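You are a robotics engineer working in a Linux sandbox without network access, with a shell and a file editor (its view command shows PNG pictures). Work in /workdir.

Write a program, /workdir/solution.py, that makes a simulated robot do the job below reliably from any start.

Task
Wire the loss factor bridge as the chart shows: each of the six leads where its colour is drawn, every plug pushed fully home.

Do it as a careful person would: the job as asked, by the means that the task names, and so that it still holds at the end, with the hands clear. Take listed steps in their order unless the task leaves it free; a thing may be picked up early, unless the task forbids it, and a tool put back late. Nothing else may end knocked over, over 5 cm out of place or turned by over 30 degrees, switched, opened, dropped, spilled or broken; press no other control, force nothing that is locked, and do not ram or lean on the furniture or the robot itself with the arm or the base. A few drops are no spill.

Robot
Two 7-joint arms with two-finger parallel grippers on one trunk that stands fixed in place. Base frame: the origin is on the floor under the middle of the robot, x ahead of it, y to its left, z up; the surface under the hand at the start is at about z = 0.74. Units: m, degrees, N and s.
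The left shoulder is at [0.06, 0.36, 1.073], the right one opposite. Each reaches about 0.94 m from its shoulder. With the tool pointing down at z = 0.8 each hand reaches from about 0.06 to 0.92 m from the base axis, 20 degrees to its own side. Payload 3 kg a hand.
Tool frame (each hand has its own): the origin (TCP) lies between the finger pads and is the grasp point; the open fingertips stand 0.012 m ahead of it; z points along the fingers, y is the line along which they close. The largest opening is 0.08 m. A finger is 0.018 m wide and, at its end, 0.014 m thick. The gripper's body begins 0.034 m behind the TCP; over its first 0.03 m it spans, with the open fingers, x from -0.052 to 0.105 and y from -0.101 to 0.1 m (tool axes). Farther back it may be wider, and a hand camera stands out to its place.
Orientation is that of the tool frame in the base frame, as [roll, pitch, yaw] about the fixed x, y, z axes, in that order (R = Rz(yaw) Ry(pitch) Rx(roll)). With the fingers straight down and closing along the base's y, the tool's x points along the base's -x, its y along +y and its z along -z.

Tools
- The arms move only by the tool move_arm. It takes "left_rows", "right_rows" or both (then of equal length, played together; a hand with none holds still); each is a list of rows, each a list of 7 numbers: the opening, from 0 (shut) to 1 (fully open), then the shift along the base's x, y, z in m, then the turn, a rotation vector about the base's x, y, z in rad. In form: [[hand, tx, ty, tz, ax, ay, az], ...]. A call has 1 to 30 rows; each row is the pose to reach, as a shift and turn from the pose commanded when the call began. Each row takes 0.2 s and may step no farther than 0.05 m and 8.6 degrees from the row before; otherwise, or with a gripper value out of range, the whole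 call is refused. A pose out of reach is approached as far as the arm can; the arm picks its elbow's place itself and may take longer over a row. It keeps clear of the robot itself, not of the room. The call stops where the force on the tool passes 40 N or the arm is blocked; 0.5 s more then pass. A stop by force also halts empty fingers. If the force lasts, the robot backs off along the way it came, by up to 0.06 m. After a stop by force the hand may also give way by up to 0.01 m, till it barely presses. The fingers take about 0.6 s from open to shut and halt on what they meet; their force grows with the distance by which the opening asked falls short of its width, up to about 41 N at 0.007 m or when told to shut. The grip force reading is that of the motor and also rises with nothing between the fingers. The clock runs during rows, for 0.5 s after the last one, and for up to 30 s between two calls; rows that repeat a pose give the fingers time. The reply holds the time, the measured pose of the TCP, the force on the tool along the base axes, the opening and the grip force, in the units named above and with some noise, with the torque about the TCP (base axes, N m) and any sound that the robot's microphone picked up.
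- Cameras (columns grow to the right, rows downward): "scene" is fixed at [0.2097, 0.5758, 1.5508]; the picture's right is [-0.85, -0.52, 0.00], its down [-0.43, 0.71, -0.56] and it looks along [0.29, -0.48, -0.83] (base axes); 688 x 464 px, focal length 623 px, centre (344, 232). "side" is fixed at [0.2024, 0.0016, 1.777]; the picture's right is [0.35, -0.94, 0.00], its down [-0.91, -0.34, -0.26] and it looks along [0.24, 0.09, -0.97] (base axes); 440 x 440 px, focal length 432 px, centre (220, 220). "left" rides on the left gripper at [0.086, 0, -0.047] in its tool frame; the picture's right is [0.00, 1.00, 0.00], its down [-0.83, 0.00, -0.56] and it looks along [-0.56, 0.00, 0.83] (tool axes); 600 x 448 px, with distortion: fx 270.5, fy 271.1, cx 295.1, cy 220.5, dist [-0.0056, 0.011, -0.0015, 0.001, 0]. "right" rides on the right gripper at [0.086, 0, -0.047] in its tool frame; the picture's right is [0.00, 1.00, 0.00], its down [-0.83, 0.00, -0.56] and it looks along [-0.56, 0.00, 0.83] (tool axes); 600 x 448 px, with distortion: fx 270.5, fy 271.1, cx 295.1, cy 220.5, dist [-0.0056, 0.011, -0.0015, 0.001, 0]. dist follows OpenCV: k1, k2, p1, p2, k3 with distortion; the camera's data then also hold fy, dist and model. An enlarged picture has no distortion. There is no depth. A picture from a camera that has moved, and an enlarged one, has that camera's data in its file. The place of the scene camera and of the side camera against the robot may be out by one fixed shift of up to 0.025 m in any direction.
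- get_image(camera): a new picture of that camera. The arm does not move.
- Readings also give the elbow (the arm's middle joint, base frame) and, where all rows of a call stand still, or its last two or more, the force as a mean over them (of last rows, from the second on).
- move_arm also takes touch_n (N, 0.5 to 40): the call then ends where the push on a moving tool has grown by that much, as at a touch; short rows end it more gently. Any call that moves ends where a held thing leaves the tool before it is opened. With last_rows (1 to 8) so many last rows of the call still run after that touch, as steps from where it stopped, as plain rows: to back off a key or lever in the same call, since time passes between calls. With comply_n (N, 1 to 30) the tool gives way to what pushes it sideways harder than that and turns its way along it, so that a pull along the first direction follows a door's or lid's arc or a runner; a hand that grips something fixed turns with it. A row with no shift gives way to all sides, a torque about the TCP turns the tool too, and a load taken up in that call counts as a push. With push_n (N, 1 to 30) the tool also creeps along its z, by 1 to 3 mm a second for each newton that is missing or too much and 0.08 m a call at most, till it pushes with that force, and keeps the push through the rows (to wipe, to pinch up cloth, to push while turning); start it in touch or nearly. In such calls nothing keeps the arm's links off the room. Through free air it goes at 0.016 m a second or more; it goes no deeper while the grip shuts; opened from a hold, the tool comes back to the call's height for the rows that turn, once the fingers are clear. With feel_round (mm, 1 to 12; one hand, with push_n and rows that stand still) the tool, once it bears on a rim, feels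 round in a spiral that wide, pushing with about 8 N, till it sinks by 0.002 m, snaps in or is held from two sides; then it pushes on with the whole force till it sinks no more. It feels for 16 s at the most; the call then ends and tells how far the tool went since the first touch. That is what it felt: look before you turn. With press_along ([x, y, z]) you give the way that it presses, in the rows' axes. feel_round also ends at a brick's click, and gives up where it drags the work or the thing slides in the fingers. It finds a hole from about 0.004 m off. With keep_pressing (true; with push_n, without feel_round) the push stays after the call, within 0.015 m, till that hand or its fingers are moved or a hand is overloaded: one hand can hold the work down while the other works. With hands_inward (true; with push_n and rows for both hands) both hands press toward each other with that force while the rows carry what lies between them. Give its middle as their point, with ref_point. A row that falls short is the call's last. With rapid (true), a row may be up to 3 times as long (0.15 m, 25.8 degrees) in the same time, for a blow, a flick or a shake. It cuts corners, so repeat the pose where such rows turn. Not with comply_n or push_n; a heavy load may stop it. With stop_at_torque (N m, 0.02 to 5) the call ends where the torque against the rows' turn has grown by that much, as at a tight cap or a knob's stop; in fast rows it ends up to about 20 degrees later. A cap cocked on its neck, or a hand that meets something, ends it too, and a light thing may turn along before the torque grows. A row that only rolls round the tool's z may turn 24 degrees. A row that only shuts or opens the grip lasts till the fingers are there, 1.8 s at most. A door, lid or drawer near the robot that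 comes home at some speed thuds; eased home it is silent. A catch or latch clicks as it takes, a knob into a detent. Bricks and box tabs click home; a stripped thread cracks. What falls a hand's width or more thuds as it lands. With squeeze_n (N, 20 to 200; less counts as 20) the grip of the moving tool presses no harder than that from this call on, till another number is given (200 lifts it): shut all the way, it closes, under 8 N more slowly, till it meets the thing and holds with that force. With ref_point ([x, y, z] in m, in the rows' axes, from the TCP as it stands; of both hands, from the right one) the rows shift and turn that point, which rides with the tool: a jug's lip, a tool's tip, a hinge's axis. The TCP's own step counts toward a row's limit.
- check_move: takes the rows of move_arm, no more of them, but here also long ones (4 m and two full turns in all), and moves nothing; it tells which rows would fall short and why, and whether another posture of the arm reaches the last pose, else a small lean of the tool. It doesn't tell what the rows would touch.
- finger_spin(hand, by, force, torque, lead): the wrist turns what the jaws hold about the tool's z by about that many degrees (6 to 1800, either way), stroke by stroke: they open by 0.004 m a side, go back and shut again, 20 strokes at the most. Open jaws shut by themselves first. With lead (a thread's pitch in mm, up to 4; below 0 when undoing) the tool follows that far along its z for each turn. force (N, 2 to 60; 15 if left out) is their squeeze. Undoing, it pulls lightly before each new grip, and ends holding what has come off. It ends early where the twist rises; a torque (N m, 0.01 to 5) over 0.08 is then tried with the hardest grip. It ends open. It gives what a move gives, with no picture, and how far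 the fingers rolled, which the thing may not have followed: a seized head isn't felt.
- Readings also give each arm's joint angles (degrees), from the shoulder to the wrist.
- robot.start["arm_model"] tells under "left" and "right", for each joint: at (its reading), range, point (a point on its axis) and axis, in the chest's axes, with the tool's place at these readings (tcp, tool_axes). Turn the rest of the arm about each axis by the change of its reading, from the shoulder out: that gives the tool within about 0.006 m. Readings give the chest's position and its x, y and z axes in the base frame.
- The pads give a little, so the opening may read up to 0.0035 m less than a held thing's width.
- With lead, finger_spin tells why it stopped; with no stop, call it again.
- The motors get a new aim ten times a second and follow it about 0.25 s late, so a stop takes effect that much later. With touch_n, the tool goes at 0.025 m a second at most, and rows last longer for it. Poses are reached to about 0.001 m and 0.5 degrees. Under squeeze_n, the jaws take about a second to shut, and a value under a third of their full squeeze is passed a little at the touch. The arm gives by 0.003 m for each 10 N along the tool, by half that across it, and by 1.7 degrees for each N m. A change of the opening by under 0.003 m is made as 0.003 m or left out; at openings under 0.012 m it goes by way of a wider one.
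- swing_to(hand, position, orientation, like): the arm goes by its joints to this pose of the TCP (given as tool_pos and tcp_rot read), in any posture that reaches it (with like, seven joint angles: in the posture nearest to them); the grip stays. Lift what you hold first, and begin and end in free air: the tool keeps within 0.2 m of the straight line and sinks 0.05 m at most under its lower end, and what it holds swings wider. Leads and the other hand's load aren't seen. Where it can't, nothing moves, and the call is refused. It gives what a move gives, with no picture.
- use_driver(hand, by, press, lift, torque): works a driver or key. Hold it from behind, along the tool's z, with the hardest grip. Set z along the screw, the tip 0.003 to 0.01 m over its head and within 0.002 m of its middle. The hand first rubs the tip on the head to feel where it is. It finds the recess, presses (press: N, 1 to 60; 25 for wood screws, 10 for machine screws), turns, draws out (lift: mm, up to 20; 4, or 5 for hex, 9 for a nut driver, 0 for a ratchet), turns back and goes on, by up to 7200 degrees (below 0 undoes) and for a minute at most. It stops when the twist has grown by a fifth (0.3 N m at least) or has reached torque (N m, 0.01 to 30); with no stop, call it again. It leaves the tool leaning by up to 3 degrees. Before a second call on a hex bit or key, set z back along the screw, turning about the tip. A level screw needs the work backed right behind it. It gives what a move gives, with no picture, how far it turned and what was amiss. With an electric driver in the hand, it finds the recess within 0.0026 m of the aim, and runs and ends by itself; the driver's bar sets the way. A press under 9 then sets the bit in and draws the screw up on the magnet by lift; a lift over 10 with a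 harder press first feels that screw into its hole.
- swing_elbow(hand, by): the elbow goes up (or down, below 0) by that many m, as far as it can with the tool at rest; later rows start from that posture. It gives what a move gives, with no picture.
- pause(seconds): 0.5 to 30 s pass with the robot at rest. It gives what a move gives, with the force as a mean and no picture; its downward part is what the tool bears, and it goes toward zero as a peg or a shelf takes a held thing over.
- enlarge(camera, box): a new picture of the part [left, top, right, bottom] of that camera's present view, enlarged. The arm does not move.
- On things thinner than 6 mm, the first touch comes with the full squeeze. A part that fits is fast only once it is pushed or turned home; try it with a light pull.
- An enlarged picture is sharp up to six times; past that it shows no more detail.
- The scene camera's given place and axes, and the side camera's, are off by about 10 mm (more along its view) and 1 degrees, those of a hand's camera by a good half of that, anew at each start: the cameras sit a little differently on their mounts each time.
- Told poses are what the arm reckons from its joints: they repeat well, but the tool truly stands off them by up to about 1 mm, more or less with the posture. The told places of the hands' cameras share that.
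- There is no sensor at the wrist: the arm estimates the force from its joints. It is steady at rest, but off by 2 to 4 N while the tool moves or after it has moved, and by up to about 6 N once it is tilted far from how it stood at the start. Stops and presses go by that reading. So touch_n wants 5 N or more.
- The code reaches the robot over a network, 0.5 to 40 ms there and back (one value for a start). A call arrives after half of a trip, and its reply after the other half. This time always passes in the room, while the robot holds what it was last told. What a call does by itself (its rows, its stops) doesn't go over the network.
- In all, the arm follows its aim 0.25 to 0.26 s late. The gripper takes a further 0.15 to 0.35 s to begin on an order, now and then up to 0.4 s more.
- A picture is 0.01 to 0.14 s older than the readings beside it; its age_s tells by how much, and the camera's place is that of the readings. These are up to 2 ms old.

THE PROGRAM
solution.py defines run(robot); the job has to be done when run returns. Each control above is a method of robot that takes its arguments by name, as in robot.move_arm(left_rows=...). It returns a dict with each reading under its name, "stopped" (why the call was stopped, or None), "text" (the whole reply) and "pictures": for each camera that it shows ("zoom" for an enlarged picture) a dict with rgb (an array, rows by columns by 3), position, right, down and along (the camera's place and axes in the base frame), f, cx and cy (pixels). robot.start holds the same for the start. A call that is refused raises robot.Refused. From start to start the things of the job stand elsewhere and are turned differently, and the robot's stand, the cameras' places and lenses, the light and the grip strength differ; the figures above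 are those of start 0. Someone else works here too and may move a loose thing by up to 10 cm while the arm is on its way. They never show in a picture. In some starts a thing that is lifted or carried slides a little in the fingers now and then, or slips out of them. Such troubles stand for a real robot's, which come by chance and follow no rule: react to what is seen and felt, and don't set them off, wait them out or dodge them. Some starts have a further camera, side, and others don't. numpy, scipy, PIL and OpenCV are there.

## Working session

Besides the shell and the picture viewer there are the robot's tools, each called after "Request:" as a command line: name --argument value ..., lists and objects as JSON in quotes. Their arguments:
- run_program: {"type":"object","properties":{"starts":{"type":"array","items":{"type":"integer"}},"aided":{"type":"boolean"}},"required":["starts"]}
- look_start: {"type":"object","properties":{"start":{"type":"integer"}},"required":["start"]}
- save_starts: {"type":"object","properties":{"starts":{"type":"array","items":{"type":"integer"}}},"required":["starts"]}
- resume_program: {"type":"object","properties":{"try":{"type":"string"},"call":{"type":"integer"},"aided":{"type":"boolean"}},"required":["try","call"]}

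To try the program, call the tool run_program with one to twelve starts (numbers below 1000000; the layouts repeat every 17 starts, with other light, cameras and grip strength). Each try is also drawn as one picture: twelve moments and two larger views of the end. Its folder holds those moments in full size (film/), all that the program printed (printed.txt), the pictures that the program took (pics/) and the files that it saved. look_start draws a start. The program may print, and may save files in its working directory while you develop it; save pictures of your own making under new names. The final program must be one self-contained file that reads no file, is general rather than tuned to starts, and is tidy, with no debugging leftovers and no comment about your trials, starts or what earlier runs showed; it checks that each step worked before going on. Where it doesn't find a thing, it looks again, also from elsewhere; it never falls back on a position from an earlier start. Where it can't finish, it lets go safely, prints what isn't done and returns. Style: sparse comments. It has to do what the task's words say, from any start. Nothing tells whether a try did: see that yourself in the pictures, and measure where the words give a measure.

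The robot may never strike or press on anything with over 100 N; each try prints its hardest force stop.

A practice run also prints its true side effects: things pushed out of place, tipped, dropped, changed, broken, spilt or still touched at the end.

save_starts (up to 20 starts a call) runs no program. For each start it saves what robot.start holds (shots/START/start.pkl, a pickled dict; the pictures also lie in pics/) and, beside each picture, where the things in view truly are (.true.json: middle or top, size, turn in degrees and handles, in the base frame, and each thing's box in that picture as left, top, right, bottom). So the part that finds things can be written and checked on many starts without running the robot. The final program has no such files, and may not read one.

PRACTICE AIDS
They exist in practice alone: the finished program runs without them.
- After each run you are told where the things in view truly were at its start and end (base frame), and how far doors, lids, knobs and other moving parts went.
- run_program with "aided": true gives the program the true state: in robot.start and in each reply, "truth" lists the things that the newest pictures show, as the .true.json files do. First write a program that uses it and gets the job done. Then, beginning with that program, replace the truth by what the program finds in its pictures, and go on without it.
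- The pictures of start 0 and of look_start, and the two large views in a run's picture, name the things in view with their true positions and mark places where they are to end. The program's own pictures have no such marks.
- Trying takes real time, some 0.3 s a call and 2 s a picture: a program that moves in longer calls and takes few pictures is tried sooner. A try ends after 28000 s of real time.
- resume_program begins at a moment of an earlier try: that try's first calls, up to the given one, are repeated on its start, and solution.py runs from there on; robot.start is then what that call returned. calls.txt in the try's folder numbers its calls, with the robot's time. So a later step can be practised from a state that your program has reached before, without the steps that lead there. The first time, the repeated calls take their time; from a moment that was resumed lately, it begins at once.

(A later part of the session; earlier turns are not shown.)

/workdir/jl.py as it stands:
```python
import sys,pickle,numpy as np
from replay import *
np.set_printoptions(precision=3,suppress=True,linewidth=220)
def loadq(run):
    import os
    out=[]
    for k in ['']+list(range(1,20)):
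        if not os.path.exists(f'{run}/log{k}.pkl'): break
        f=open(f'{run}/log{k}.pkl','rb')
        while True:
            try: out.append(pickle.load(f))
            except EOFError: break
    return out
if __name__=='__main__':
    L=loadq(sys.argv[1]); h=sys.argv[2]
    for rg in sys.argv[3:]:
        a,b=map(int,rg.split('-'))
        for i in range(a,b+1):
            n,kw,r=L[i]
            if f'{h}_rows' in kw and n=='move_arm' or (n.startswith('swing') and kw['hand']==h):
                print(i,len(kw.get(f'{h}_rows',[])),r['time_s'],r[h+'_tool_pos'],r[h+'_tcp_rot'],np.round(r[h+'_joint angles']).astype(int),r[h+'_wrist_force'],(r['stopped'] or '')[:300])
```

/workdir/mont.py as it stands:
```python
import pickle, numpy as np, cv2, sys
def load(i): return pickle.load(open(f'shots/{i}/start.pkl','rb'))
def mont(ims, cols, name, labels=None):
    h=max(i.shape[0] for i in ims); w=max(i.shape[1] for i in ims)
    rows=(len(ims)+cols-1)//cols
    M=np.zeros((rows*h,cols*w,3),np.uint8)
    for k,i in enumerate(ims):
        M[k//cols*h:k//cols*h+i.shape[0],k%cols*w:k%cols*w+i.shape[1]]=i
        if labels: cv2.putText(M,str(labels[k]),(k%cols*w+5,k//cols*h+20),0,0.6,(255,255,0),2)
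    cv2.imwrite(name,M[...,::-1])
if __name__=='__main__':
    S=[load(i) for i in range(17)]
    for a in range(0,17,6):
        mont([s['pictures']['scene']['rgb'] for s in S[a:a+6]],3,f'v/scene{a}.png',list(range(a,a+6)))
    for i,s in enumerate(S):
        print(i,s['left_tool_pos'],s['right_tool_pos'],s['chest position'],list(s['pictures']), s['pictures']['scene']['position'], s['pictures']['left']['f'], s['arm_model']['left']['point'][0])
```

```bash
cd /workdir && cat src/60_hand.py src/40_table.py; cat lp.py sm.py
```

```text
TUG_N = 12


class Hand(Arm):
    """An arm with the skills to take a plug, carry it, lay it down and push it into a socket."""

    def __init__(self, robot, name):
        super().__init__(robot, name)
        self.colour = self.held = self.taken = None

    def confirm(self, reached):
        if self.held and self.read("finger_gap") < 0.010:
            self.held = None
            raise Trouble(f"the {self.colour} plug slipped out of the {self.name} hand")
        if not reached:
            raise Trouble(f"the {self.name} arm did not get through: {self.reply['stopped'] or 'out of reach'}")

    def move(self, waypoints, **options):
        self.confirm(self.follow(waypoints, **options))

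    def carry(self, waypoints):
        """Moves slowly, and stops where a cable holds the hand back."""
        self.confirm(self.travel(waypoints, step=0.03, touch_n=TUG_N))

    def cramp(self, position, angles):
        """A cost for working so close to the shoulder that the elbow cannot stay out."""
        return 35 * max(EASY_STRETCH - self.stretch(position, angles), 0)

    def effort(self, grip, goal):
        """A cost for taking the plug to a goal: the hand works best on its own side."""
        return self.cramp(grip.hover(), grip.angles) - self.side * (grip.position + goal)[1]

    def held_plug(self):
        return Plug(self.colour, self.at() + self.axes() @ self.held[0], self.axes() @ self.held[1])

    def take(self, grip):
        """From above the plug: comes down round it, or round its cable, and shuts."""
        self.move([(grip.position + 0.022 * UP, grip.angles)], gap=grip.gap, step=0.025)
        if not self.go(grip.position, grip.angles, step=0.005, touch_n=8):
            if np.linalg.norm(self.at() - grip.position) > 0.003:
                raise Trouble(f"the fingers could not come down round the {grip.plug.colour} lead")
            self.go(self.position + 0.001 * UP)
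        self.go(gap=0.0, rest=2)
        dbg("   gap", self.read("finger_gap"), self.read("grasp_force"), self.at() - grip.position, self.force())  # DBG
        if not grip.widths[0] < self.read("finger_gap") < grip.widths[1]:
            self.go(gap=grip.gap, rest=2)
            raise Trouble(f"the {grip.plug.colour} lead was not gripped well")
        if not isinstance(grip, Tow):
            self.colour, self.held, self.taken = grip.plug.colour, grip.held(), grip.plug

    def tow(self, grip, end):
        self.carry([(grip.position + 0.01 * grip.back + 0.005 * UP, None), (grip.position + 0.04 * grip.back + 0.02 * UP, None),
                    (end - 0.015 * grip.back + 0.016 * UP, None), (end, None)])
        dbg("   towed", self.read("finger_gap"), self.force())  # DBG
        self.release(grip.gap)

    def release(self, gap=0.026):
        self.held = None
        self.go(gap=gap, rest=2)
        self.carry([(self.position + 0.06 * UP, None)])

    def give_way(self):
        """After a stop, yields to whatever pulls or pushes on the hand."""
        if self.reply["stopped"] and np.linalg.norm(self.force()) > 6:
            self.go(self.position + 0.025 * unit(self.force()), step=0.01, touch_n=TUG_N)

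    def rise(self):
        """Lifts the empty hand off the table, fingers down, so that no cable stays on them."""
        self.go(gap=max(self.gap, 0.026))
        self.carry([(np.r_[self.position[:2], TRAVEL_Z], (self.angles[0], min(self.angles[1], 10), 0))])

    def lay_down(self):
        """Lowers the held plug till it or a fingertip is on the table, and gives it as it lies."""
        plug = self.held_plug()
        lowest = min(plug.world(PLUG_BODY)[:, 2].min(), (self.at() + FINGER @ self.axes().T)[:, 2].min() - 0.001)
        target = self.position - (lowest - TABLE_Z - 0.0015) * UP
        self.follow([(target + 0.015 * UP, None)], step=0.02)
        self.go(target, step=0.005, touch_n=7)
        return Plug(plug.colour, np.r_[plug.middle[:2], LYING_Z], heading(plug.yaw))

    def measure_held(self):
        """Looks at how the plug sits between the fingers."""
        guess = self.held_plug()
        view = self.close_up([guess.along(-0.005), guess.along(PIN_TIP)], 0.011)
        fits = []
        for shift in (0, 0.004, -0.004, 0.008, -0.008, 0.012, -0.012):
            start = guess.moved([shift, 0, 0, 0, 0])
            fits.append(fit_plug(view, start, (0.004, 0.001, 0.003, 0.02, 0.08), hand_covers(self)))
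            if min(fits[-1][1:]) > 0.85:
                break
        plug, body, pin = max(fits, key=lambda fit: fit[1] + fit[2])
        d = plug.middle - guess.middle  # DBG
        dbg("   held: along %.1f across %.1f up %.1f yaw %.1f pitch %.1f agree %.2f %.2f" % (d @ guess.axis * 1000, d @ guess.across * 1000, d[2] * 1000, plug.yaw - guess.yaw, plug.pitch, body, pin))  # DBG
        if body < 0.45 or pin < 0.45:
            raise Trouble(f"the {self.colour} plug does not sit well in the fingers")
        self.held = (plug.middle - self.at()) @ self.axes(), plug.axis @ self.axes()

    def front_of(self, socket):
        """Two poses from which the hand, with a plug in it, sees the socket's hole."""
        angles = (self.row.yaw, GRIP_TILT, 0)
        return [(self.row.place(-0.125, SOCKET_SPOTS[socket] + 0.045 * self.side, CARRY_Z), angles),
                (self.row.place(-0.100, SOCKET_SPOTS[socket], CARRY_Z - 0.022), angles)]

    def find_hole(self, socket):
        """Sights the socket's hole from both poses in front of it and gives its place."""
        guess, sightings = self.row.sockets[socket], []
        for pose in self.front_of(socket):
            self.move([pose], step=0.025, rest=2)
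            view = self.close_up(guess, 0.02)
            pixel = find_ring(view, guess, self.row.inward, 0.005)
            if pixel is not None:
                sightings.append((view.position, unit(view.rays(pixel)[0])))
        matrix = np.eye(3) / 0.0012 ** 2
        vector = matrix @ guess
        for origin, ray in sightings:
            weight = (np.eye(3) - np.outer(ray, ray)) / 0.00012 ** 2
            matrix, vector = matrix + weight, vector + weight @ origin
        hole = np.linalg.solve(matrix, vector)
        dbg("   hole", len(sightings), ((hole - guess) * 1000).round(1))  # DBG
        return hole

    def pose_at(self, hole):
        """The pose that holds the plug level with its pin's tip at the hole."""
        plug = self.held_plug()
        angles = self.angles + [wrap(self.row.yaw - plug.yaw), -np.clip(plug.pitch, -10, 10), 0]
        return hole - attitude(angles) @ (self.held[0] + PIN_TIP * self.held[1]), angles

    def push_home(self, face):
        """Pushes on in small steps till the plug has snapped in; face is the TCP's place with the pin's tip at the hole."""
        inward, snapped = self.row.inward, False
        depth, push = (self.at() - face) @ inward, (self.rest_force - self.force()) @ inward
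        for _ in range(16):
            self.confirm(True)
            step = 0.002 if snapped else 0.003 if push < 12 and depth < 0.009 else 0.0015
            self.go(self.position + step * inward, pressing=True, rest=0)
            depth, push = (self.at() - face) @ inward, (self.rest_force - self.force()) @ inward
            dbg("      push %.1f mm %.1f N" % (depth * 1000, push), ((self.at() - face) * 1000).round(1), self.force(), self.reply.get("heard"))  # DBG
            was_home, snapped = snapped, snapped or "snap" in self.reply["text"]
            if was_home or push > 31 or self.reply["stopped"] or (push > 14 and depth < 0.003):
                break
        self.go(self.position - max(push - 3, 0) * 0.0003 * inward)
        return snapped, depth

    def insert(self, socket, filled):
        """Finds the hole, aims the pin at it and pushes the plug home."""
        inward = self.row.inward
        for lift in (0.0, 0.0, 0.0015, -0.0015):
            hole = self.find_hole(socket)
            self.measure_held()
            face, angles = self.pose_at(hole + lift * UP)
            if (abs(self.held_plug().pitch) > 13
                    or not hand_is_clear(self.row, filled, face + (PIN_LENGTH - 0.001) * inward, angles, 0.016)):
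                raise Trouble(f"the {self.colour} plug has slid too far in the fingers")
            self.move([(face - 0.03 * inward, angles), (face - 0.006 * inward, angles)], step=0.012)
            self.move([(face - 0.003 * inward, angles)])
            self.rest_force = self.force()
            dbg("   pre", ((self.at() - face) * 1000).round(1), self.rest_force, self.read("elbow"))  # DBG
            self.go(face + 0.007 * inward, angles, step=0.002, touch_n=7)
            dbg("   stage1", ((self.at() - face) * 1000).round(1), self.force())  # DBG
            snapped, depth = self.push_home(face)
            if snapped or depth > PIN_LENGTH - 0.001:
                self.release()
                return
            self.go(self.position - (max(depth, 0) + 0.015) * inward, step=0.004)
        raise Trouble(f"the {self.colour} plug did not go into socket {socket + 1}")

    def push_again(self, plug, socket):
        """Takes hold of a plug that is not quite home and pushes it in; True if it went all the way."""
        grip = Grip(plug, 0, GRIP_TILT, 0, -0.006, 0.0022)
        self.take(grip)
        self.rest_force = self.force()
        snapped, depth = self.push_home(self.at() + self.row.sockets[socket] - plug.along(PIN_TIP))
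        self.release()
        return snapped or depth > PIN_LENGTH - 0.002

    def seated(self, socket):
        """Looks down on the socket. Gives the plug in it and how far that stands out, or None if there is none."""
        home = home_plug(self.row, socket)
        self.confirm(self.travel([(self.row.place(-0.045, SOCKET_SPOTS[socket], 0.855), (self.row.yaw, GRIP_TILT, 0))], rest=2))
        view, covers = self.close_up(home.along(-0.008), 0.03), [instruments(self.row), *hand_covers(self)]
        fits = [fit_plug(view, home.moved([-back, 0, 0, 0, 0]), (0.003, 0.0005, 0.0003, 0.02, 0.01), covers)
                for back in (0, 0.005, 0.010)]
        plug, body, _ = max(fits, key=lambda fit: fit[1])
        dbg("   seated", socket, ((plug.middle - home.middle) * 1000).round(1), "agree %.2f" % body)  # DBG
        return (plug, (home.middle - plug.middle) @ self.row.inward) if body > 0.5 else None


COLOURS = ("red", "green", "blue", "yellow", "black")
UNSEEN, BARE = -2, -1
CELL = 0.001
LYING_Z = TABLE_Z + PLUG_RADIUS
TABLE_AHEAD, TABLE_LEFT = (-0.35, 0.13), (-0.51, 0.495)
WINDOW = 128
SURE, UNSURE = 1.05, 0.8
PLUG_PLAN = block(np.arange(-0.026, 0.019, 0.004), (-0.009, -0.003, 0.003, 0.009), (0,))


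def plug_stencils():
    """For 72 directions the spectra of a plug's body, of the strip round it and of its pin, in table cells."""
    ticks = np.fft.fftfreq(WINDOW, 1 / WINDOW)
    ahead, left = np.meshgrid(ticks, ticks, indexing="ij")
    stencils = []
    for turn in np.radians(np.arange(0, 360, 5)):
        s = ahead * np.cos(turn) + left * np.sin(turn)
        t = np.abs(left * np.cos(turn) - ahead * np.sin(turn))
        body = (s < 15) & (s > -19) & (t < np.minimum(7.2, 15 + 0.55 * s))
        rim = ((s < 15) & (s > -19) & (t > 9.5) & (t < 12.5)) | ((s > 19) & (s < 28) & (t > 4) & (t < 9))
        rim |= (s < -24) & (s > -31) & (t > 6) & (t < 10)
        pin, beyond = (s > 19) & (s < 29) & (t < 1.7), (s > 32.5) & (s < 39) & (t < 2.5)
        sleeve = (s < -20) & (s > -35) & (t < 2.5)
        body, rim, pin, beyond, sleeve = (m / m.sum() for m in (body, rim, pin, beyond, sleeve))
        stencils.append((body, 0.25 * sleeve - 0.7 * rim, 0.4 * pin - 0.25 * beyond))
    return np.fft.rfft2(np.array(stencils))


def darkness(rgb, grey):
    """How much darker than the table round it each cell is, from 0 to 1; shadows beside darker things are left out."""
    bright = rgb.mean(2, dtype=np.float32)
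    nearest = ndimage.distance_transform_edt(~grey[::4, ::4], return_distances=False, return_indices=True)
    ground = ndimage.percentile_filter(bright[::4, ::4][tuple(nearest)], 65, size=(9, 13))
    ground = cv2.resize(cv2.GaussianBlur(ground, (0, 0), 1), bright.shape[::-1])
    dark = np.maximum(1 - bright / np.maximum(ground, 1), 0)
    return dark * np.clip(dark / (cv2.dilate(dark * grey, disc(5)) + 0.01) / 0.2 - 2.0, 0, 1)


def thick_parts(layer):
    return cv2.morphologyEx(layer, cv2.MORPH_OPEN, disc(4))


class Table:
    """A map from above of what lies on the table in front of the instruments, and the loose plugs on it."""

    def __init__(self, row):
        self.row = row
        ahead = np.arange(TABLE_AHEAD[1], TABLE_AHEAD[0], -CELL)
        left = np.arange(TABLE_LEFT[1], TABLE_LEFT[0], -CELL)
        self.grid = (row.place(0, 0, LYING_Z) + ahead[:, None, None] * row.inward
                     + left[None, :, None] * row.leftward)
        self.kind = np.full(self.grid.shape[:2], UNSEEN, np.int8)
        self.go_stale()
        self.plugs = []
        self.stencils = plug_stencils()

    def cell(self, points):
        ahead, left = self.row.local(points)
        lines, cols = np.round((TABLE_AHEAD[1] - ahead) / CELL), np.round((TABLE_LEFT[1] - left) / CELL)
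        return (np.clip(lines, 0, self.kind.shape[0] - 1).astype(int),
                np.clip(cols, 0, self.kind.shape[1] - 1).astype(int))

    def kinds(self, points):
        return self.kind[self.cell(points)]

    def cover(self, plug, start, end):
        """The length of another lead's cable that lies on a stretch of the plug."""
        steps = np.arange(-0.027, 0.0145, CELL)
        steps = steps[(steps >= start) & (steps <= end)]
        aside = np.arange(-0.005, 0.0051, CELL)
        kinds = self.kinds(plug.middle + steps[:, None, None] * plug.axis + aside[:, None] * plug.across)
        on_plug = np.abs(aside) < 0.0025 + 0.5 * np.maximum(steps[:, None] + 0.021, 0)
        return CELL * np.sum((on_plug & (kinds >= 0) & (kinds != COLOURS.index(plug.colour))).sum(1) >= 2)

    def trace(self, plug):
        """Points of the plug's cable, 5 mm apart, as far as the map shows it."""
        points, yaw, turns = [np.r_[plug.along(PLUG_TAIL)[:2], LYING_Z]], plug.yaw + 180, np.arange(-30, 31, 3)
        ray = block(np.arange(0.002, 0.021, 0.002), (-CELL, 0, CELL), (0,))
        while len(points) < 48:
            kinds = np.array([self.kinds(Plug(None, points[-1], heading(yaw + turn)).world(ray)) for turn in turns])
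            own = np.mean(kinds == COLOURS.index(plug.colour), 1)
            best = np.argmax(own + 0.3 * np.mean((kinds != BARE) & (kinds < 4), 1) * (own < 1) - 0.004 * np.abs(turns))
            if own[best] < 0.2:
                break
            yaw += turns[best]
            points.append(points[-1] + 0.005 * heading(yaw))
        return np.array(points)

    def crossings(self, plug):
        """The distances behind the plug's tail at which another lead lies over its cable."""
        course = self.trace(plug)
        steps = np.repeat(np.diff(course, axis=0), 5, axis=0) / 5
        strips = (course[0] + steps.cumsum(0))[:, None] + np.arange(-2, 3)[:, None] * np.cross(UP, steps)[:, None]
        kinds = self.kinds(strips)
        return CELL * np.flatnonzero(np.sum((kinds >= 0) & (kinds != COLOURS.index(plug.colour)), 1) >= 4)

    def free_run(self, plug):
        """How far behind the plug its cable lies open before it passes under another."""
        return 0.0 if self.cover(plug, -1, -0.015) > 0.002 else min(self.crossings(plug), default=np.inf)

    def without(self, plug):
        """The map as it would be without the plug and the first stretch of its cable."""
        course = np.stack(self.cell(np.vstack([plug.along(PIN_TIP), self.trace(plug)]))[::-1], 1)
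        gone = cv2.polylines(np.zeros(self.kind.shape, np.uint8), [course.astype(np.int32)], False, 1, 22)
        return np.where((gone > 0) & (self.kind == COLOURS.index(plug.colour)), BARE, self.kind)

    def go_stale(self):
        self.fresh, self.searches, self.refuted = np.zeros(self.kind.shape, bool), 0, []

    def forget(self, plug):
        self.plugs = [other for other in self.plugs if other is not plug]

    def is_fresh(self, points):
        return self.fresh[self.cell(points)]

    def update(self, view, covers):
        """Takes in a view; covers are convex bodies that hide the table. Gives the plugs that it shows."""
        height = view.position[2] - LYING_Z
        aside = np.linalg.norm(self.grid[..., :2] - view.position[:2], axis=2)
        lines, cols = np.nonzero(aside < 0.8 * height)
        if len(lines) < 400:
            return []
        part = np.s_[lines.min():lines.max() + 1, cols.min():cols.max() + 1]
        grid = self.grid[part]
        in_frame = view.sees(grid) & (aside[part] < 0.8 * height)
        seen = in_frame & (view.sample(grid, shadow_of(view, covers, view.rgb.shape)) == 0)
        if seen.sum() < 400:
            return []
        rgb = view.sample(grid, cv2.GaussianBlur(view.rgb, (0, 0), 0.35 * max(CELL * view.focal[0] / height, 1)))
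        layers, vivid = colour_layers(rgb, np.median(rgb[seen], 0))
        dark = darkness(rgb, seen & (vivid < 0.2)) * (1 - vivid)
        layers["black"] = np.clip((dark - 0.2) / 0.22, 0, 1)
        stack = np.stack([layers[colour] * seen for colour in COLOURS]).astype(np.float32)
        self.kind[part][seen] = np.where((stack[:4].max(0) > 0.5) | (dark > 0.5), stack.argmax(0), BARE)[seen]
        shown = np.zeros(self.kind.shape, bool)
        shown[part] = seen
        self.fresh |= shown

        def is_shown(plug, share):
            return shown[self.cell(plug.world(PLUG_PLAN))].mean() >= share

        kept = [plug for plug in self.plugs if not is_shown(plug, 0.95)]
        found = [plug for plug in self.find_plugs(stack, seen, grid) if is_shown(plug, 0.95)
                 or (is_shown(plug, 0.8) and all(old.score < plug.score for old in kept if plug.overlaps(old)))]
        self.plugs = found + [old for old in kept if not any(map(old.overlaps, found))]
        self.debug = (rgb, stack, seen, part)  # DBG
        return found

    def find_plugs(self, stack, seen, grid):
        pad, reach = WINDOW // 2, 12
        stack = np.pad(stack, ((0, 0), (pad, pad), (pad, pad)))
        unseen = np.pad(~seen, pad, constant_values=True)
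        gold = cv2.dilate(stack[COLOURS.index("yellow")], disc(1))
        candidates = []
        for colour, own in zip(COLOURS, stack):
            others = stack[:4].sum(0) - own * (colour != "black")
            hidden = np.maximum(others - cv2.dilate(thick_parts(others), disc(2)), unseen)
            filled = cv2.morphologyEx(own, cv2.MORPH_CLOSE, disc(3))
            body = np.minimum(thick_parts(np.maximum(filled, hidden)), np.maximum((own + 2 * filled) / 3, 0.5 * hidden))
            layers = np.stack([body, own, np.maximum(gold, 0.4 * hidden)])
            thick = cv2.blur(np.minimum(body, filled), (13, 13))
            peaks = (thick > 0.45) & (thick >= cv2.dilate(thick, disc(9)))
            taken = np.zeros(own.shape, np.uint8)
            for line, col in np.argwhere(peaks[pad:-pad, pad:-pad]):
                if taken[line, col]:
                    continue
                cv2.circle(taken, (int(col), int(line)), 7, 1, -1)
                spectra = np.fft.rfft2(layers[:, line:line + WINDOW, col:col + WINDOW])
                scores = np.fft.irfft2(np.einsum("tkij,kij->tij", self.stencils, spectra))
                scores = scores[:, pad - reach:pad + reach + 1, pad - reach:pad + reach + 1]
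                turn, down, right = np.unravel_index(scores.argmax(), scores.shape)
                middle = grid[line, col] - CELL * ((down - reach) * self.row.inward + (right - reach) * self.row.leftward)
                candidates.append(Plug(colour, middle, heading(self.row.yaw + 5 * turn), scores.max()))
        plugs = []
        for plug in sorted(candidates, key=lambda candidate: -candidate.score):
            if plug.score > UNSURE and not any(map(plug.overlaps, plugs + self.refuted)):
                plugs.append(plug)
        self.candidates = plugs  # DBG
        return plugs
import sys
from jl import *
from mont import mont
# lp.py run:call ... -> the last picture at or before each call ('end' = film end); L suffix = last table look
ims=[];lab=[];C={}
for a in sys.argv[1:]:
    r,c=a.split(':'); run='runs/%s_start%s'%tuple(r.split('.'))
    if c=='end':
        import glob; im=cv2.imread(sorted(glob.glob(run+'/film/*'))[-1])[...,::-1]; ims.append(cv2.resize(im,(600,int(600*im.shape[0]/im.shape[1])))[:448]); lab.append(a); continue
    L=C.setdefault(run,None) or loadq(run); C[run]=L
    look=c.endswith('L'); i=min(int(c.rstrip('L')),len(L)-1)
    while not (L[i][2]['pictures'] and (not look or L[i][1].get('box')==[70,0,530,345])): i-=1
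    ims.append(cv2.imdecode(list(L[i][2]['pictures'].values())[0]['rgb'],1)); lab.append(f'{r}:{i}')
mont(ims,min(3,len(ims)),'v/a.png',lab)
import sys,re,glob
# short summary of dbg logs: sm.py 012 [start]
for f in sorted(glob.glob(f'runs/{sys.argv[1]}_start{sys.argv[2] if len(sys.argv)>2 else "*"}/dbg.txt')):
    out=[]
    for l in open(f):
        m=re.match(r'\[(\d+)\] +(.*)',l)
        if not m: continue
        n,t=m.groups()
        if g:=re.match(r'PLUG \w+ \[ *(\S+) +(\S+) *\] (\S+) -> (\d+) (\w)',t): out.append(f'{n}:P{g[4]}{g[5]}'+(f'({g[3]}°)' if abs(int(g[3]))>60 else ''))
        elif g:=re.match(r'(SHIFT|PULL) (\d+) \w+ \[ *(\S+) +(\S+) *\] (\S+) -> \[ *(\S+) +(\S+) *\] (\w)',t):
            c=lambda v:round(float(v)*100)
            out.append(f'{n}:{"T" if g[1]=="PULL" else "S"}{g[2]}{g[8]}({c(g[3])},{c(g[4])},{g[5]}°>{c(g[6])},{c(g[7])})')
        elif t.startswith('search'): out.append('s')
        elif t.startswith('!!') and 'filled' not in t: out.append(f'[{n}{t[1:90].strip()}]')
        elif t.startswith('!! filled'): out.append('N=%d'%len(re.findall(r'\d+',t)))
        elif t.startswith(('cannot come','lost posture','REFUSED','LIFT')): out.append(f'{n}:<{t[:17]}>')
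        elif g:=re.match(r"grip \('(\w+)', (\S+), (\S+), (\S+), .*(True|False), (\S+)\)",t):
            if float(g[6])>3.2 or g[2]!='0': out.append(f'<{g[2]}/{g[3]}/{g[4]} c{float(g[6]):.0f}{"t" if g[5]=="True" else ""}>')
        elif g:=re.match(r'gap (\S+)',t):
            if not 0.0138<float(g[1])<0.0155: out.append(f'<gap{float(g[1])*1000:.1f}>')
        elif t.startswith('real'): out.append(t)
    o=[]
    for x in out:
        if o and o[-1][0]==x: o[-1][1]+=1
        else: o.append([x,1])
    print(f.split('/')[1],' '.join(x+(f'x{k}' if k>1 else '') for x,k in o)[:1500])
```

```bash
cd /workdir && python sm.py 017 23 | cut -c1-220 | head -80
```

```text
017_start23 70:S9r(-16,34,-15°>-10,38) 113:S11r(-17,28,-15°>-12,32) 144:P0l [151! the red plug slipped out of the left hand] 175:P0l 213:P2l 253:S3l(-10,19,-10°>-14,15) [260! the left arm did not get through: stopped in 
```

```bash
cd /workdir && python sm.py 017 23; python sm.py 017 40; python lp.py 017.23:140L 017.23:250L 017.23:330L 017.23:450L 017.23:490L 017.23:532L
```

```text
017_start23 70:S9r(-16,34,-15°>-10,38) 113:S11r(-17,28,-15°>-12,32) 144:P0l [151! the red plug slipped out of the left hand] 175:P0l 213:P2l 253:S3l(-10,19,-10°>-14,15) [260! the left arm did not get through: stopped in row 3 (left hand): the force on the tool c] sx3 288:P3l <gap4.1> [293! the red lead was not gripped well] sx3 327:T3r(-6,17,-20°>-13,16) <0/22/0 c6> <gap2.3> 360:P3l 411:P6r 453:P5r 493:P4r 535:P10r 588:T8r(-2,-8,-60°>-13,-8) <0/22/0 c9> [591! the fingers could not come down round the green lead] 601:T8r(-1,-8,-60°>-13,-8) <0/22/0 c10> <gap0.0> [606! the green lead was not gripped well] 616:T8r(-2,-8,-60°>-13,-8) <0/10/0 c7> 623:T8r(-2,-8,-60°>-13,-8) <0/22/0 c14> 629:T8r(-2,-8,-60°>-13,-8) <0/35/0 c7> 635:T8r(-2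,-8,-60°>-12,-8) <0/22/0 c7> <gap2.5> [643! the right arm did not get through: stopped in row 2 (right hand): the force on the tool] sx18 755:S1r(-7,-30,-10°>-13,-6) sx4 793:T8r(-2,-3,-40°>-24,0) <0/22/0 c10> 800:T8r(-2,-3,-40°>-26,0) <0/22/0 c6> 807:T8r(-2,-3,-40°>-20,0) <0/22/0 c7> <gap2.3> [815! the right arm did not get through: stopped in row 1 (right hand): the force on the tool] sx3 850:T8l(-3,4,10°>-22,0) <0/22/0 c5> <gap2.5> [857! the left arm did not get through: stopped in row 2 (left hand): the force on the tool c] sx3 896:P8r 914:T8l(-3,5,16°>-22,0) <0/22/0 c4> <gap2.3> [921! the left arm did not get through: stopped in row 2 (left hand): the force on the tool c] sx4 974:T8l(-3,5,20°>-26,0) <0/22/0 c4> 980:T8l(-3,5,20°>-22,0) <0/22/0 c4> <gap2.3> [987
017_start40 sx4 79:S9r(-16,34,-15°>-10,38) 123:S11r(-17,28,-15°>-12,32) 155:P0l 192:P2l 233:S3l(-10,19,-10°>-14,15) <0/35/0 c4t> [240! the left arm did not get through: stopped in row 1 (left hand): the force on the tool c] 256:P3l 307:P6r 345:P5r 384:P4r 427:P10r 471:S8r(-10,-10,-95°>-14,-6) <180/35/-28 c6> 518:P8r(135°) 569:S1r(-8,-30,-10°>-26,2) 600:P7r 652:P1l 704:S9l(-10,37,-5°>-13,-10) 709:<LIFT> 749:P11r 794:P9r(90°) [843! socket 3 is empty] 851:T2l(-3,21,20°>-16,21) <0/22/0 c6> <gap2.8> [859! the left arm did not get through: stopped in row 2 (left hand): the force on the tool c] 890:P2l <0/35/0 c4t> 897:T2l(-9,20,27°>-16,21) <0/22/0 c4> <gap2.5> 940:P2l N=12 [1012! All six leads are wired.] real 1702 sim 1280.4
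```

View /workdir/v/a.png

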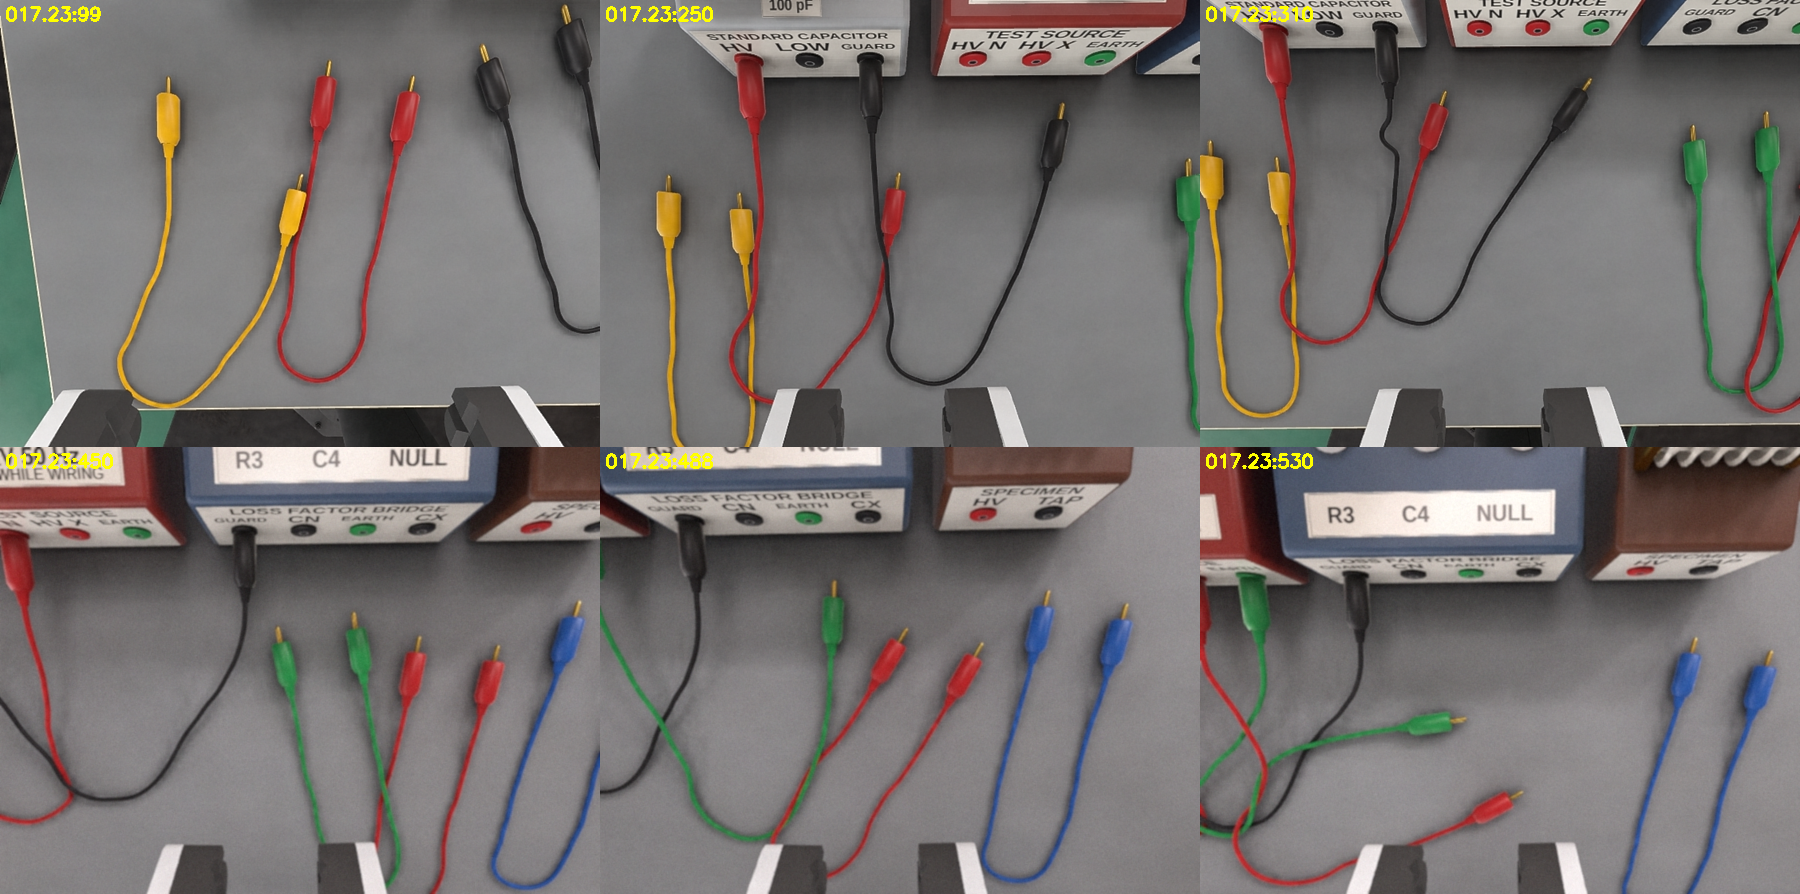

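```bash
cd /workdir && python lp.py 017.23:585L 017.23:590 017.23:640 017.23:750L 017.23:848L 017.23:856
```

```text
(no output)
```

View /workdir/v/a.png

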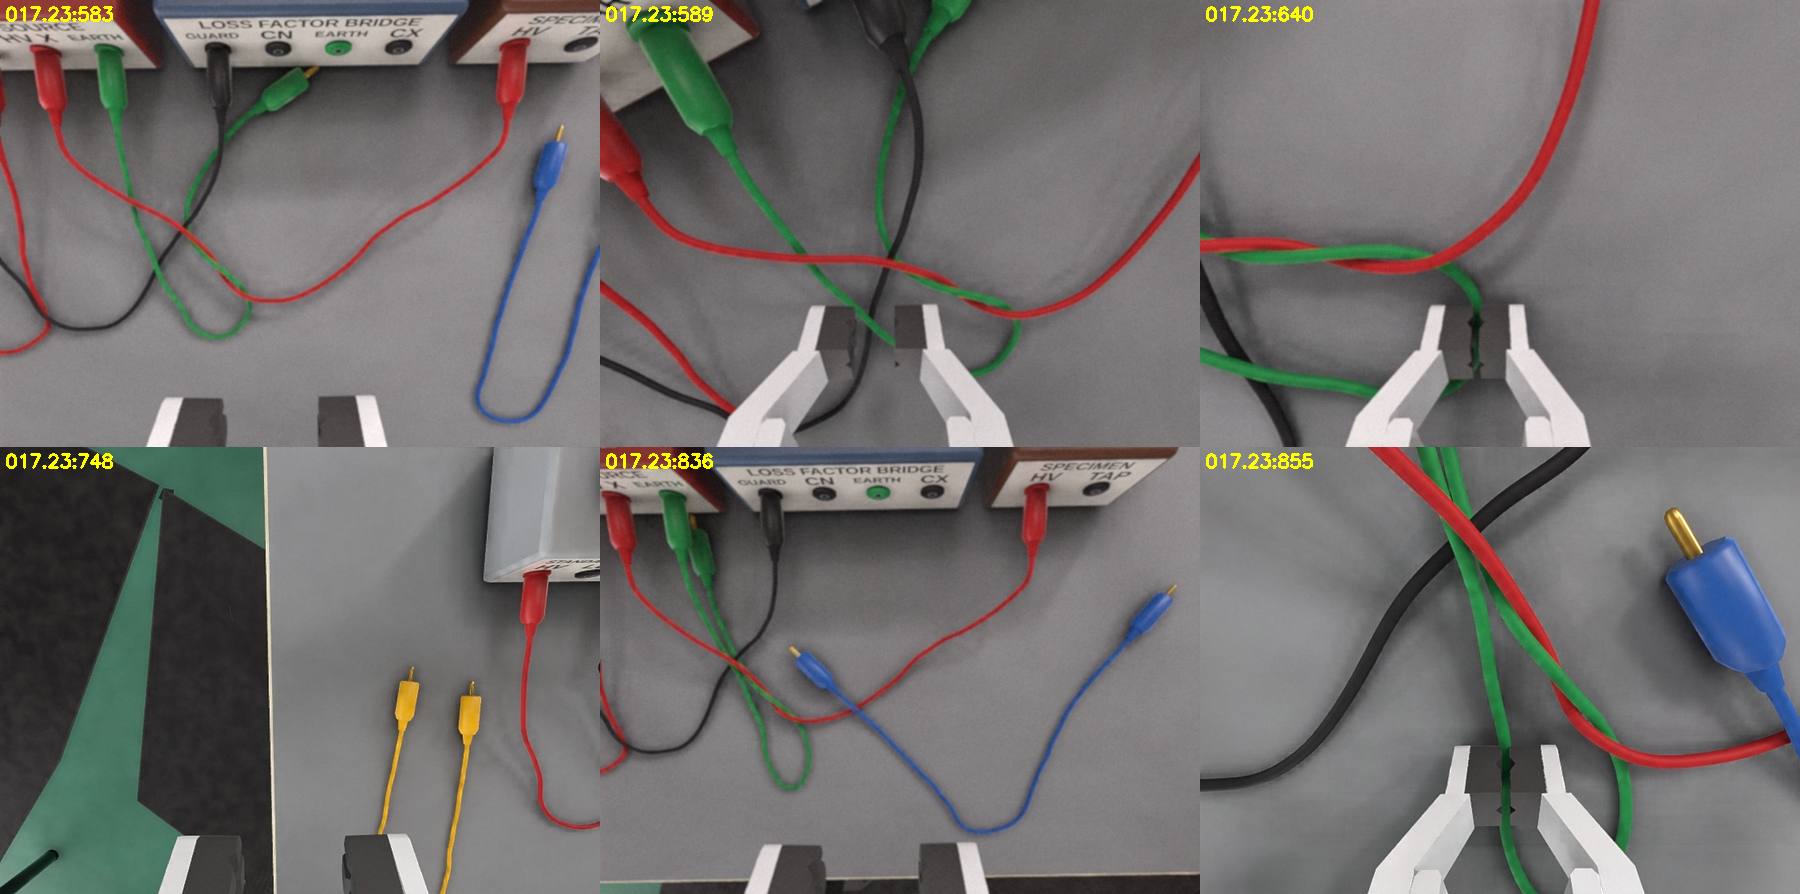

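```bash
cd /workdir && for d in runs/014_* runs/015_* runs/017_* runs/013_*; do s=${d##*start}; echo -n "$(basename $d) L$((s%17)): "; grep -E "plan|PLUG|SHIFT" $d/dbg.txt | grep -B1 -m1 "PLUG" | head -1 | cut -c1-140; done; ls ds | head -40; ls runs | tail -40 | tr '\n' ' '
```

```text
014_start1 L1: [104] plan 2.09 [(0, 0.0), (3, 0.0), (2, 0.28), (6, 0.15), (5, 0.3), (4, 0.0), (8, 1.15), (10, 0.0)]
014_start10 L10: [121] plan 1.42 [(5, 0.0), (0, 0.0), (3, 0.0), (2, 0.78), (8, 0.0), (6, 0.41), (4, 0.01), (10, 0.0)]
014_start11 L11: [106] plan 0.09 [(0, 0.0), (3, 0.0), (2, 0.0), (5, 0.0), (6, 0.15), (4, 0.0), (8, 0.0), (10, 0.0)]
014_start15 L15: [122] plan 1.53 [(0, 0.0), (3, 0.0), (2, 0.17), (5, 0.0), (4, 0.0), (8, 0.0), (6, 1.09), (10, 0.0)]
014_start16 L16: [82] plan 1.11 [(0, 0.0), (3, 0.0), (2, 0.07), (5, 0.0), (6, 0.93), (8, 0.0), (4, 0.0), (10, 0.0)]
014_start2 L2: [184] plan 1.81 [(0, 0.0), (8, 0.0), (6, 0.48), (5, 0.0), (2, 0.0), (3, 1.0), (4, 0.08), (10, 0.0)]
014_start3 L3: [105] plan 1.34 [(0, 0.0), (3, 0.03), (2, 0.04), (5, 0.0), (6, 0.98), (4, 0.0), (8, 0.15), (10, 0.0)]
014_start8 L8: [102] plan 1.75 [(0, 0.0), (3, 0.0), (2, 0.53), (8, 0.0), (5, 0.0), (6, 1.0), (4, 0.0), (10, 0.0)]
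015_start17 L0: [103] plan 0.86 [(3, 0.0), (0, 0.0), (2, 0.28), (6, 0.0), (5, 0.39), (8, 0.0), (4, 0.0), (10, 0.0)]
015_start21 L4: [158] plan 1.31 [(0, 0.19), (3, 0.22), (2, 0.0), (8, 0.01), (5, 0.0), (6, 0.79), (4, 0.01), (10, 0.0)]
015_start22 L5: [103] plan 0.94 [(0, 0.0), (2, 0.0), (3, 0.0), (5, 0.0), (6, 0.79), (8, 0.0), (4, 0.07), (10, 0.0)]
015_start23 L6: [142] plan 1.64 [(0, 0.0), (2, 0.0), (3, 1.0), (6, 0.0), (5, 0.41), (8, 0.0), (4, 0.02), (10, 0.0)]
015_start24 L7: [104] plan 0.47 [(0, 0.0), (3, 0.0), (2, 0.0), (5, 0.0), (6, 0.46), (4, 0.0), (8, 0.0), (10, 0.0)]
015_start26 L9: [59] plan 1.69 [(0, 0.0), (3, 0.0), (2, 0.5), (5, 0.0), (6, 0.9), (4, 0.0), (8, 0.0), (10, 0.0)]
015_start29 L12: [88] plan 0.67 [(0, 0.0), (2, 0.03), (3, 0.0), (5, 0.0), (6, 0.46), (4, 0.0), (8, 0.15), (10, 0.0)]
015_start30 L13: [157] plan 2.00 [(0, 0.0), (2, 0.0), (3, 0.97), (6, 0.0), (5, 0.77), (8, 0.0), (4, 0.01), (10, 0.0)]
015_start31 L14: [109] plan 0.64 [(0, 0.0), (3, 0.0), (2, 0.0), (5, 0.11), (6, 0.5), (4, 0.0), (8, 0.0), (10, 0.0)]
017_start23 L6: [141] plan 1.64 [(0, 0.0), (2, 0.0), (3, 1.0), (6, 0.0), (5, 0.41), (8, 0.0), (4, 0.02), (10, 0.0)]
017_start24 L7: [104] plan 0.50 [(0, 0.0), (3, 0.0), (2, 0.0), (5, 0.0), (6, 0.49), (4, 0.0), (8, 0.0), (10, 0.0)]
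017_start40 L6: [152] plan 1.52 [(0, 0.0), (2, 0.0), (3, 1.0), (6, 0.0), (5, 0.31), (8, 0.0), (4, 0.01), (10, 0.0)]
017_start41 L7: [104] plan 0.89 [(0, 0.0), (3, 0.0), (2, 0.0), (5, 0.0), (6, 0.81), (4, 0.0), (8, 0.0), (10, 0.0)]
013_start10 L10: [140] plan 1.42 [(5, 0.0), (0, 0.0), (3, 0.0), (2, 0.78), (8, 0.0), (6, 0.41), (4, 0.01), (10, 0.0)]
013_start12 L12: [87] plan 0.49 [(0, 0.0), (2, 0.03), (3, 0.0), (5, 0.0), (6, 0.46), (4, 0.0), (8, 0.0), (10, 0.0)]
013_start15 L15: [113] plan 1.58 [(0, 0.0), (3, 0.0), (2, 0.22), (5, 0.0), (4, 0.0), (8, 0.0), (6, 1.09), (10, 0.0)]
013_start4 L4: [163] plan 1.37 [(0, 0.2), (3, 0.23), (2, 0.0), (8, 0.01), (5, 0.0), (6, 0.83), (4, 0.01), (10, 0.0)]
013_start5 L5: [112] plan 0.97 [(0, 0.0), (3, 0.0), (2, 0.01), (5, 0.0), (6, 0.85), (4, 0.0), (8, 0.02), (10, 0.0)]
013_start6 L6: [126] plan 1.63 [(0, 0.0), (2, 0.0), (3, 1.0), (6, 0.0), (4, 0.03), (5, 0.41), (8, 0.0), (10, 0.0)]
013_start7 L7: [106] plan 0.50 [(0, 0.0), (3, 0.0), (2, 0.0), (5, 0.0), (6, 0.49), (4, 0.0), (8, 0.0), (10, 0.0)]
013_start9 L9: [58] plan 1.91 [(0, 0.0), (6, 0.0), (3, 0.0), (2, 0.5), (5, 1.0), (4, 0.0), (8, 0.0), (10, 0.0)]
011_start14.pkl
012_start10.pkl
012_start12.pkl
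012_start4.pkl
012_start9.pkl
013_start12.pkl
013_start15.pkl
013_start4.pkl
013_start5.pkl
013_start7.pkl
013_start9.pkl
010_start2 011_start0 011_start13 011_start14 012_start10 012_start12 012_start14 012_start4 012_start6 012_start9 013_start10 013_start12 013_start15 013_start4 013_start5 013_start6 013_start7 013_start9 014_start1 014_start10 014_start11 014_start15 014_start16 014_start2 014_start3 014_start8 015_start17 015_start21 015_start22 015_start23 015_start24 015_start26 015_start29 015_start30 015_start31 016_start23 017_start23 017_start24 017_start40 017_start41 
```

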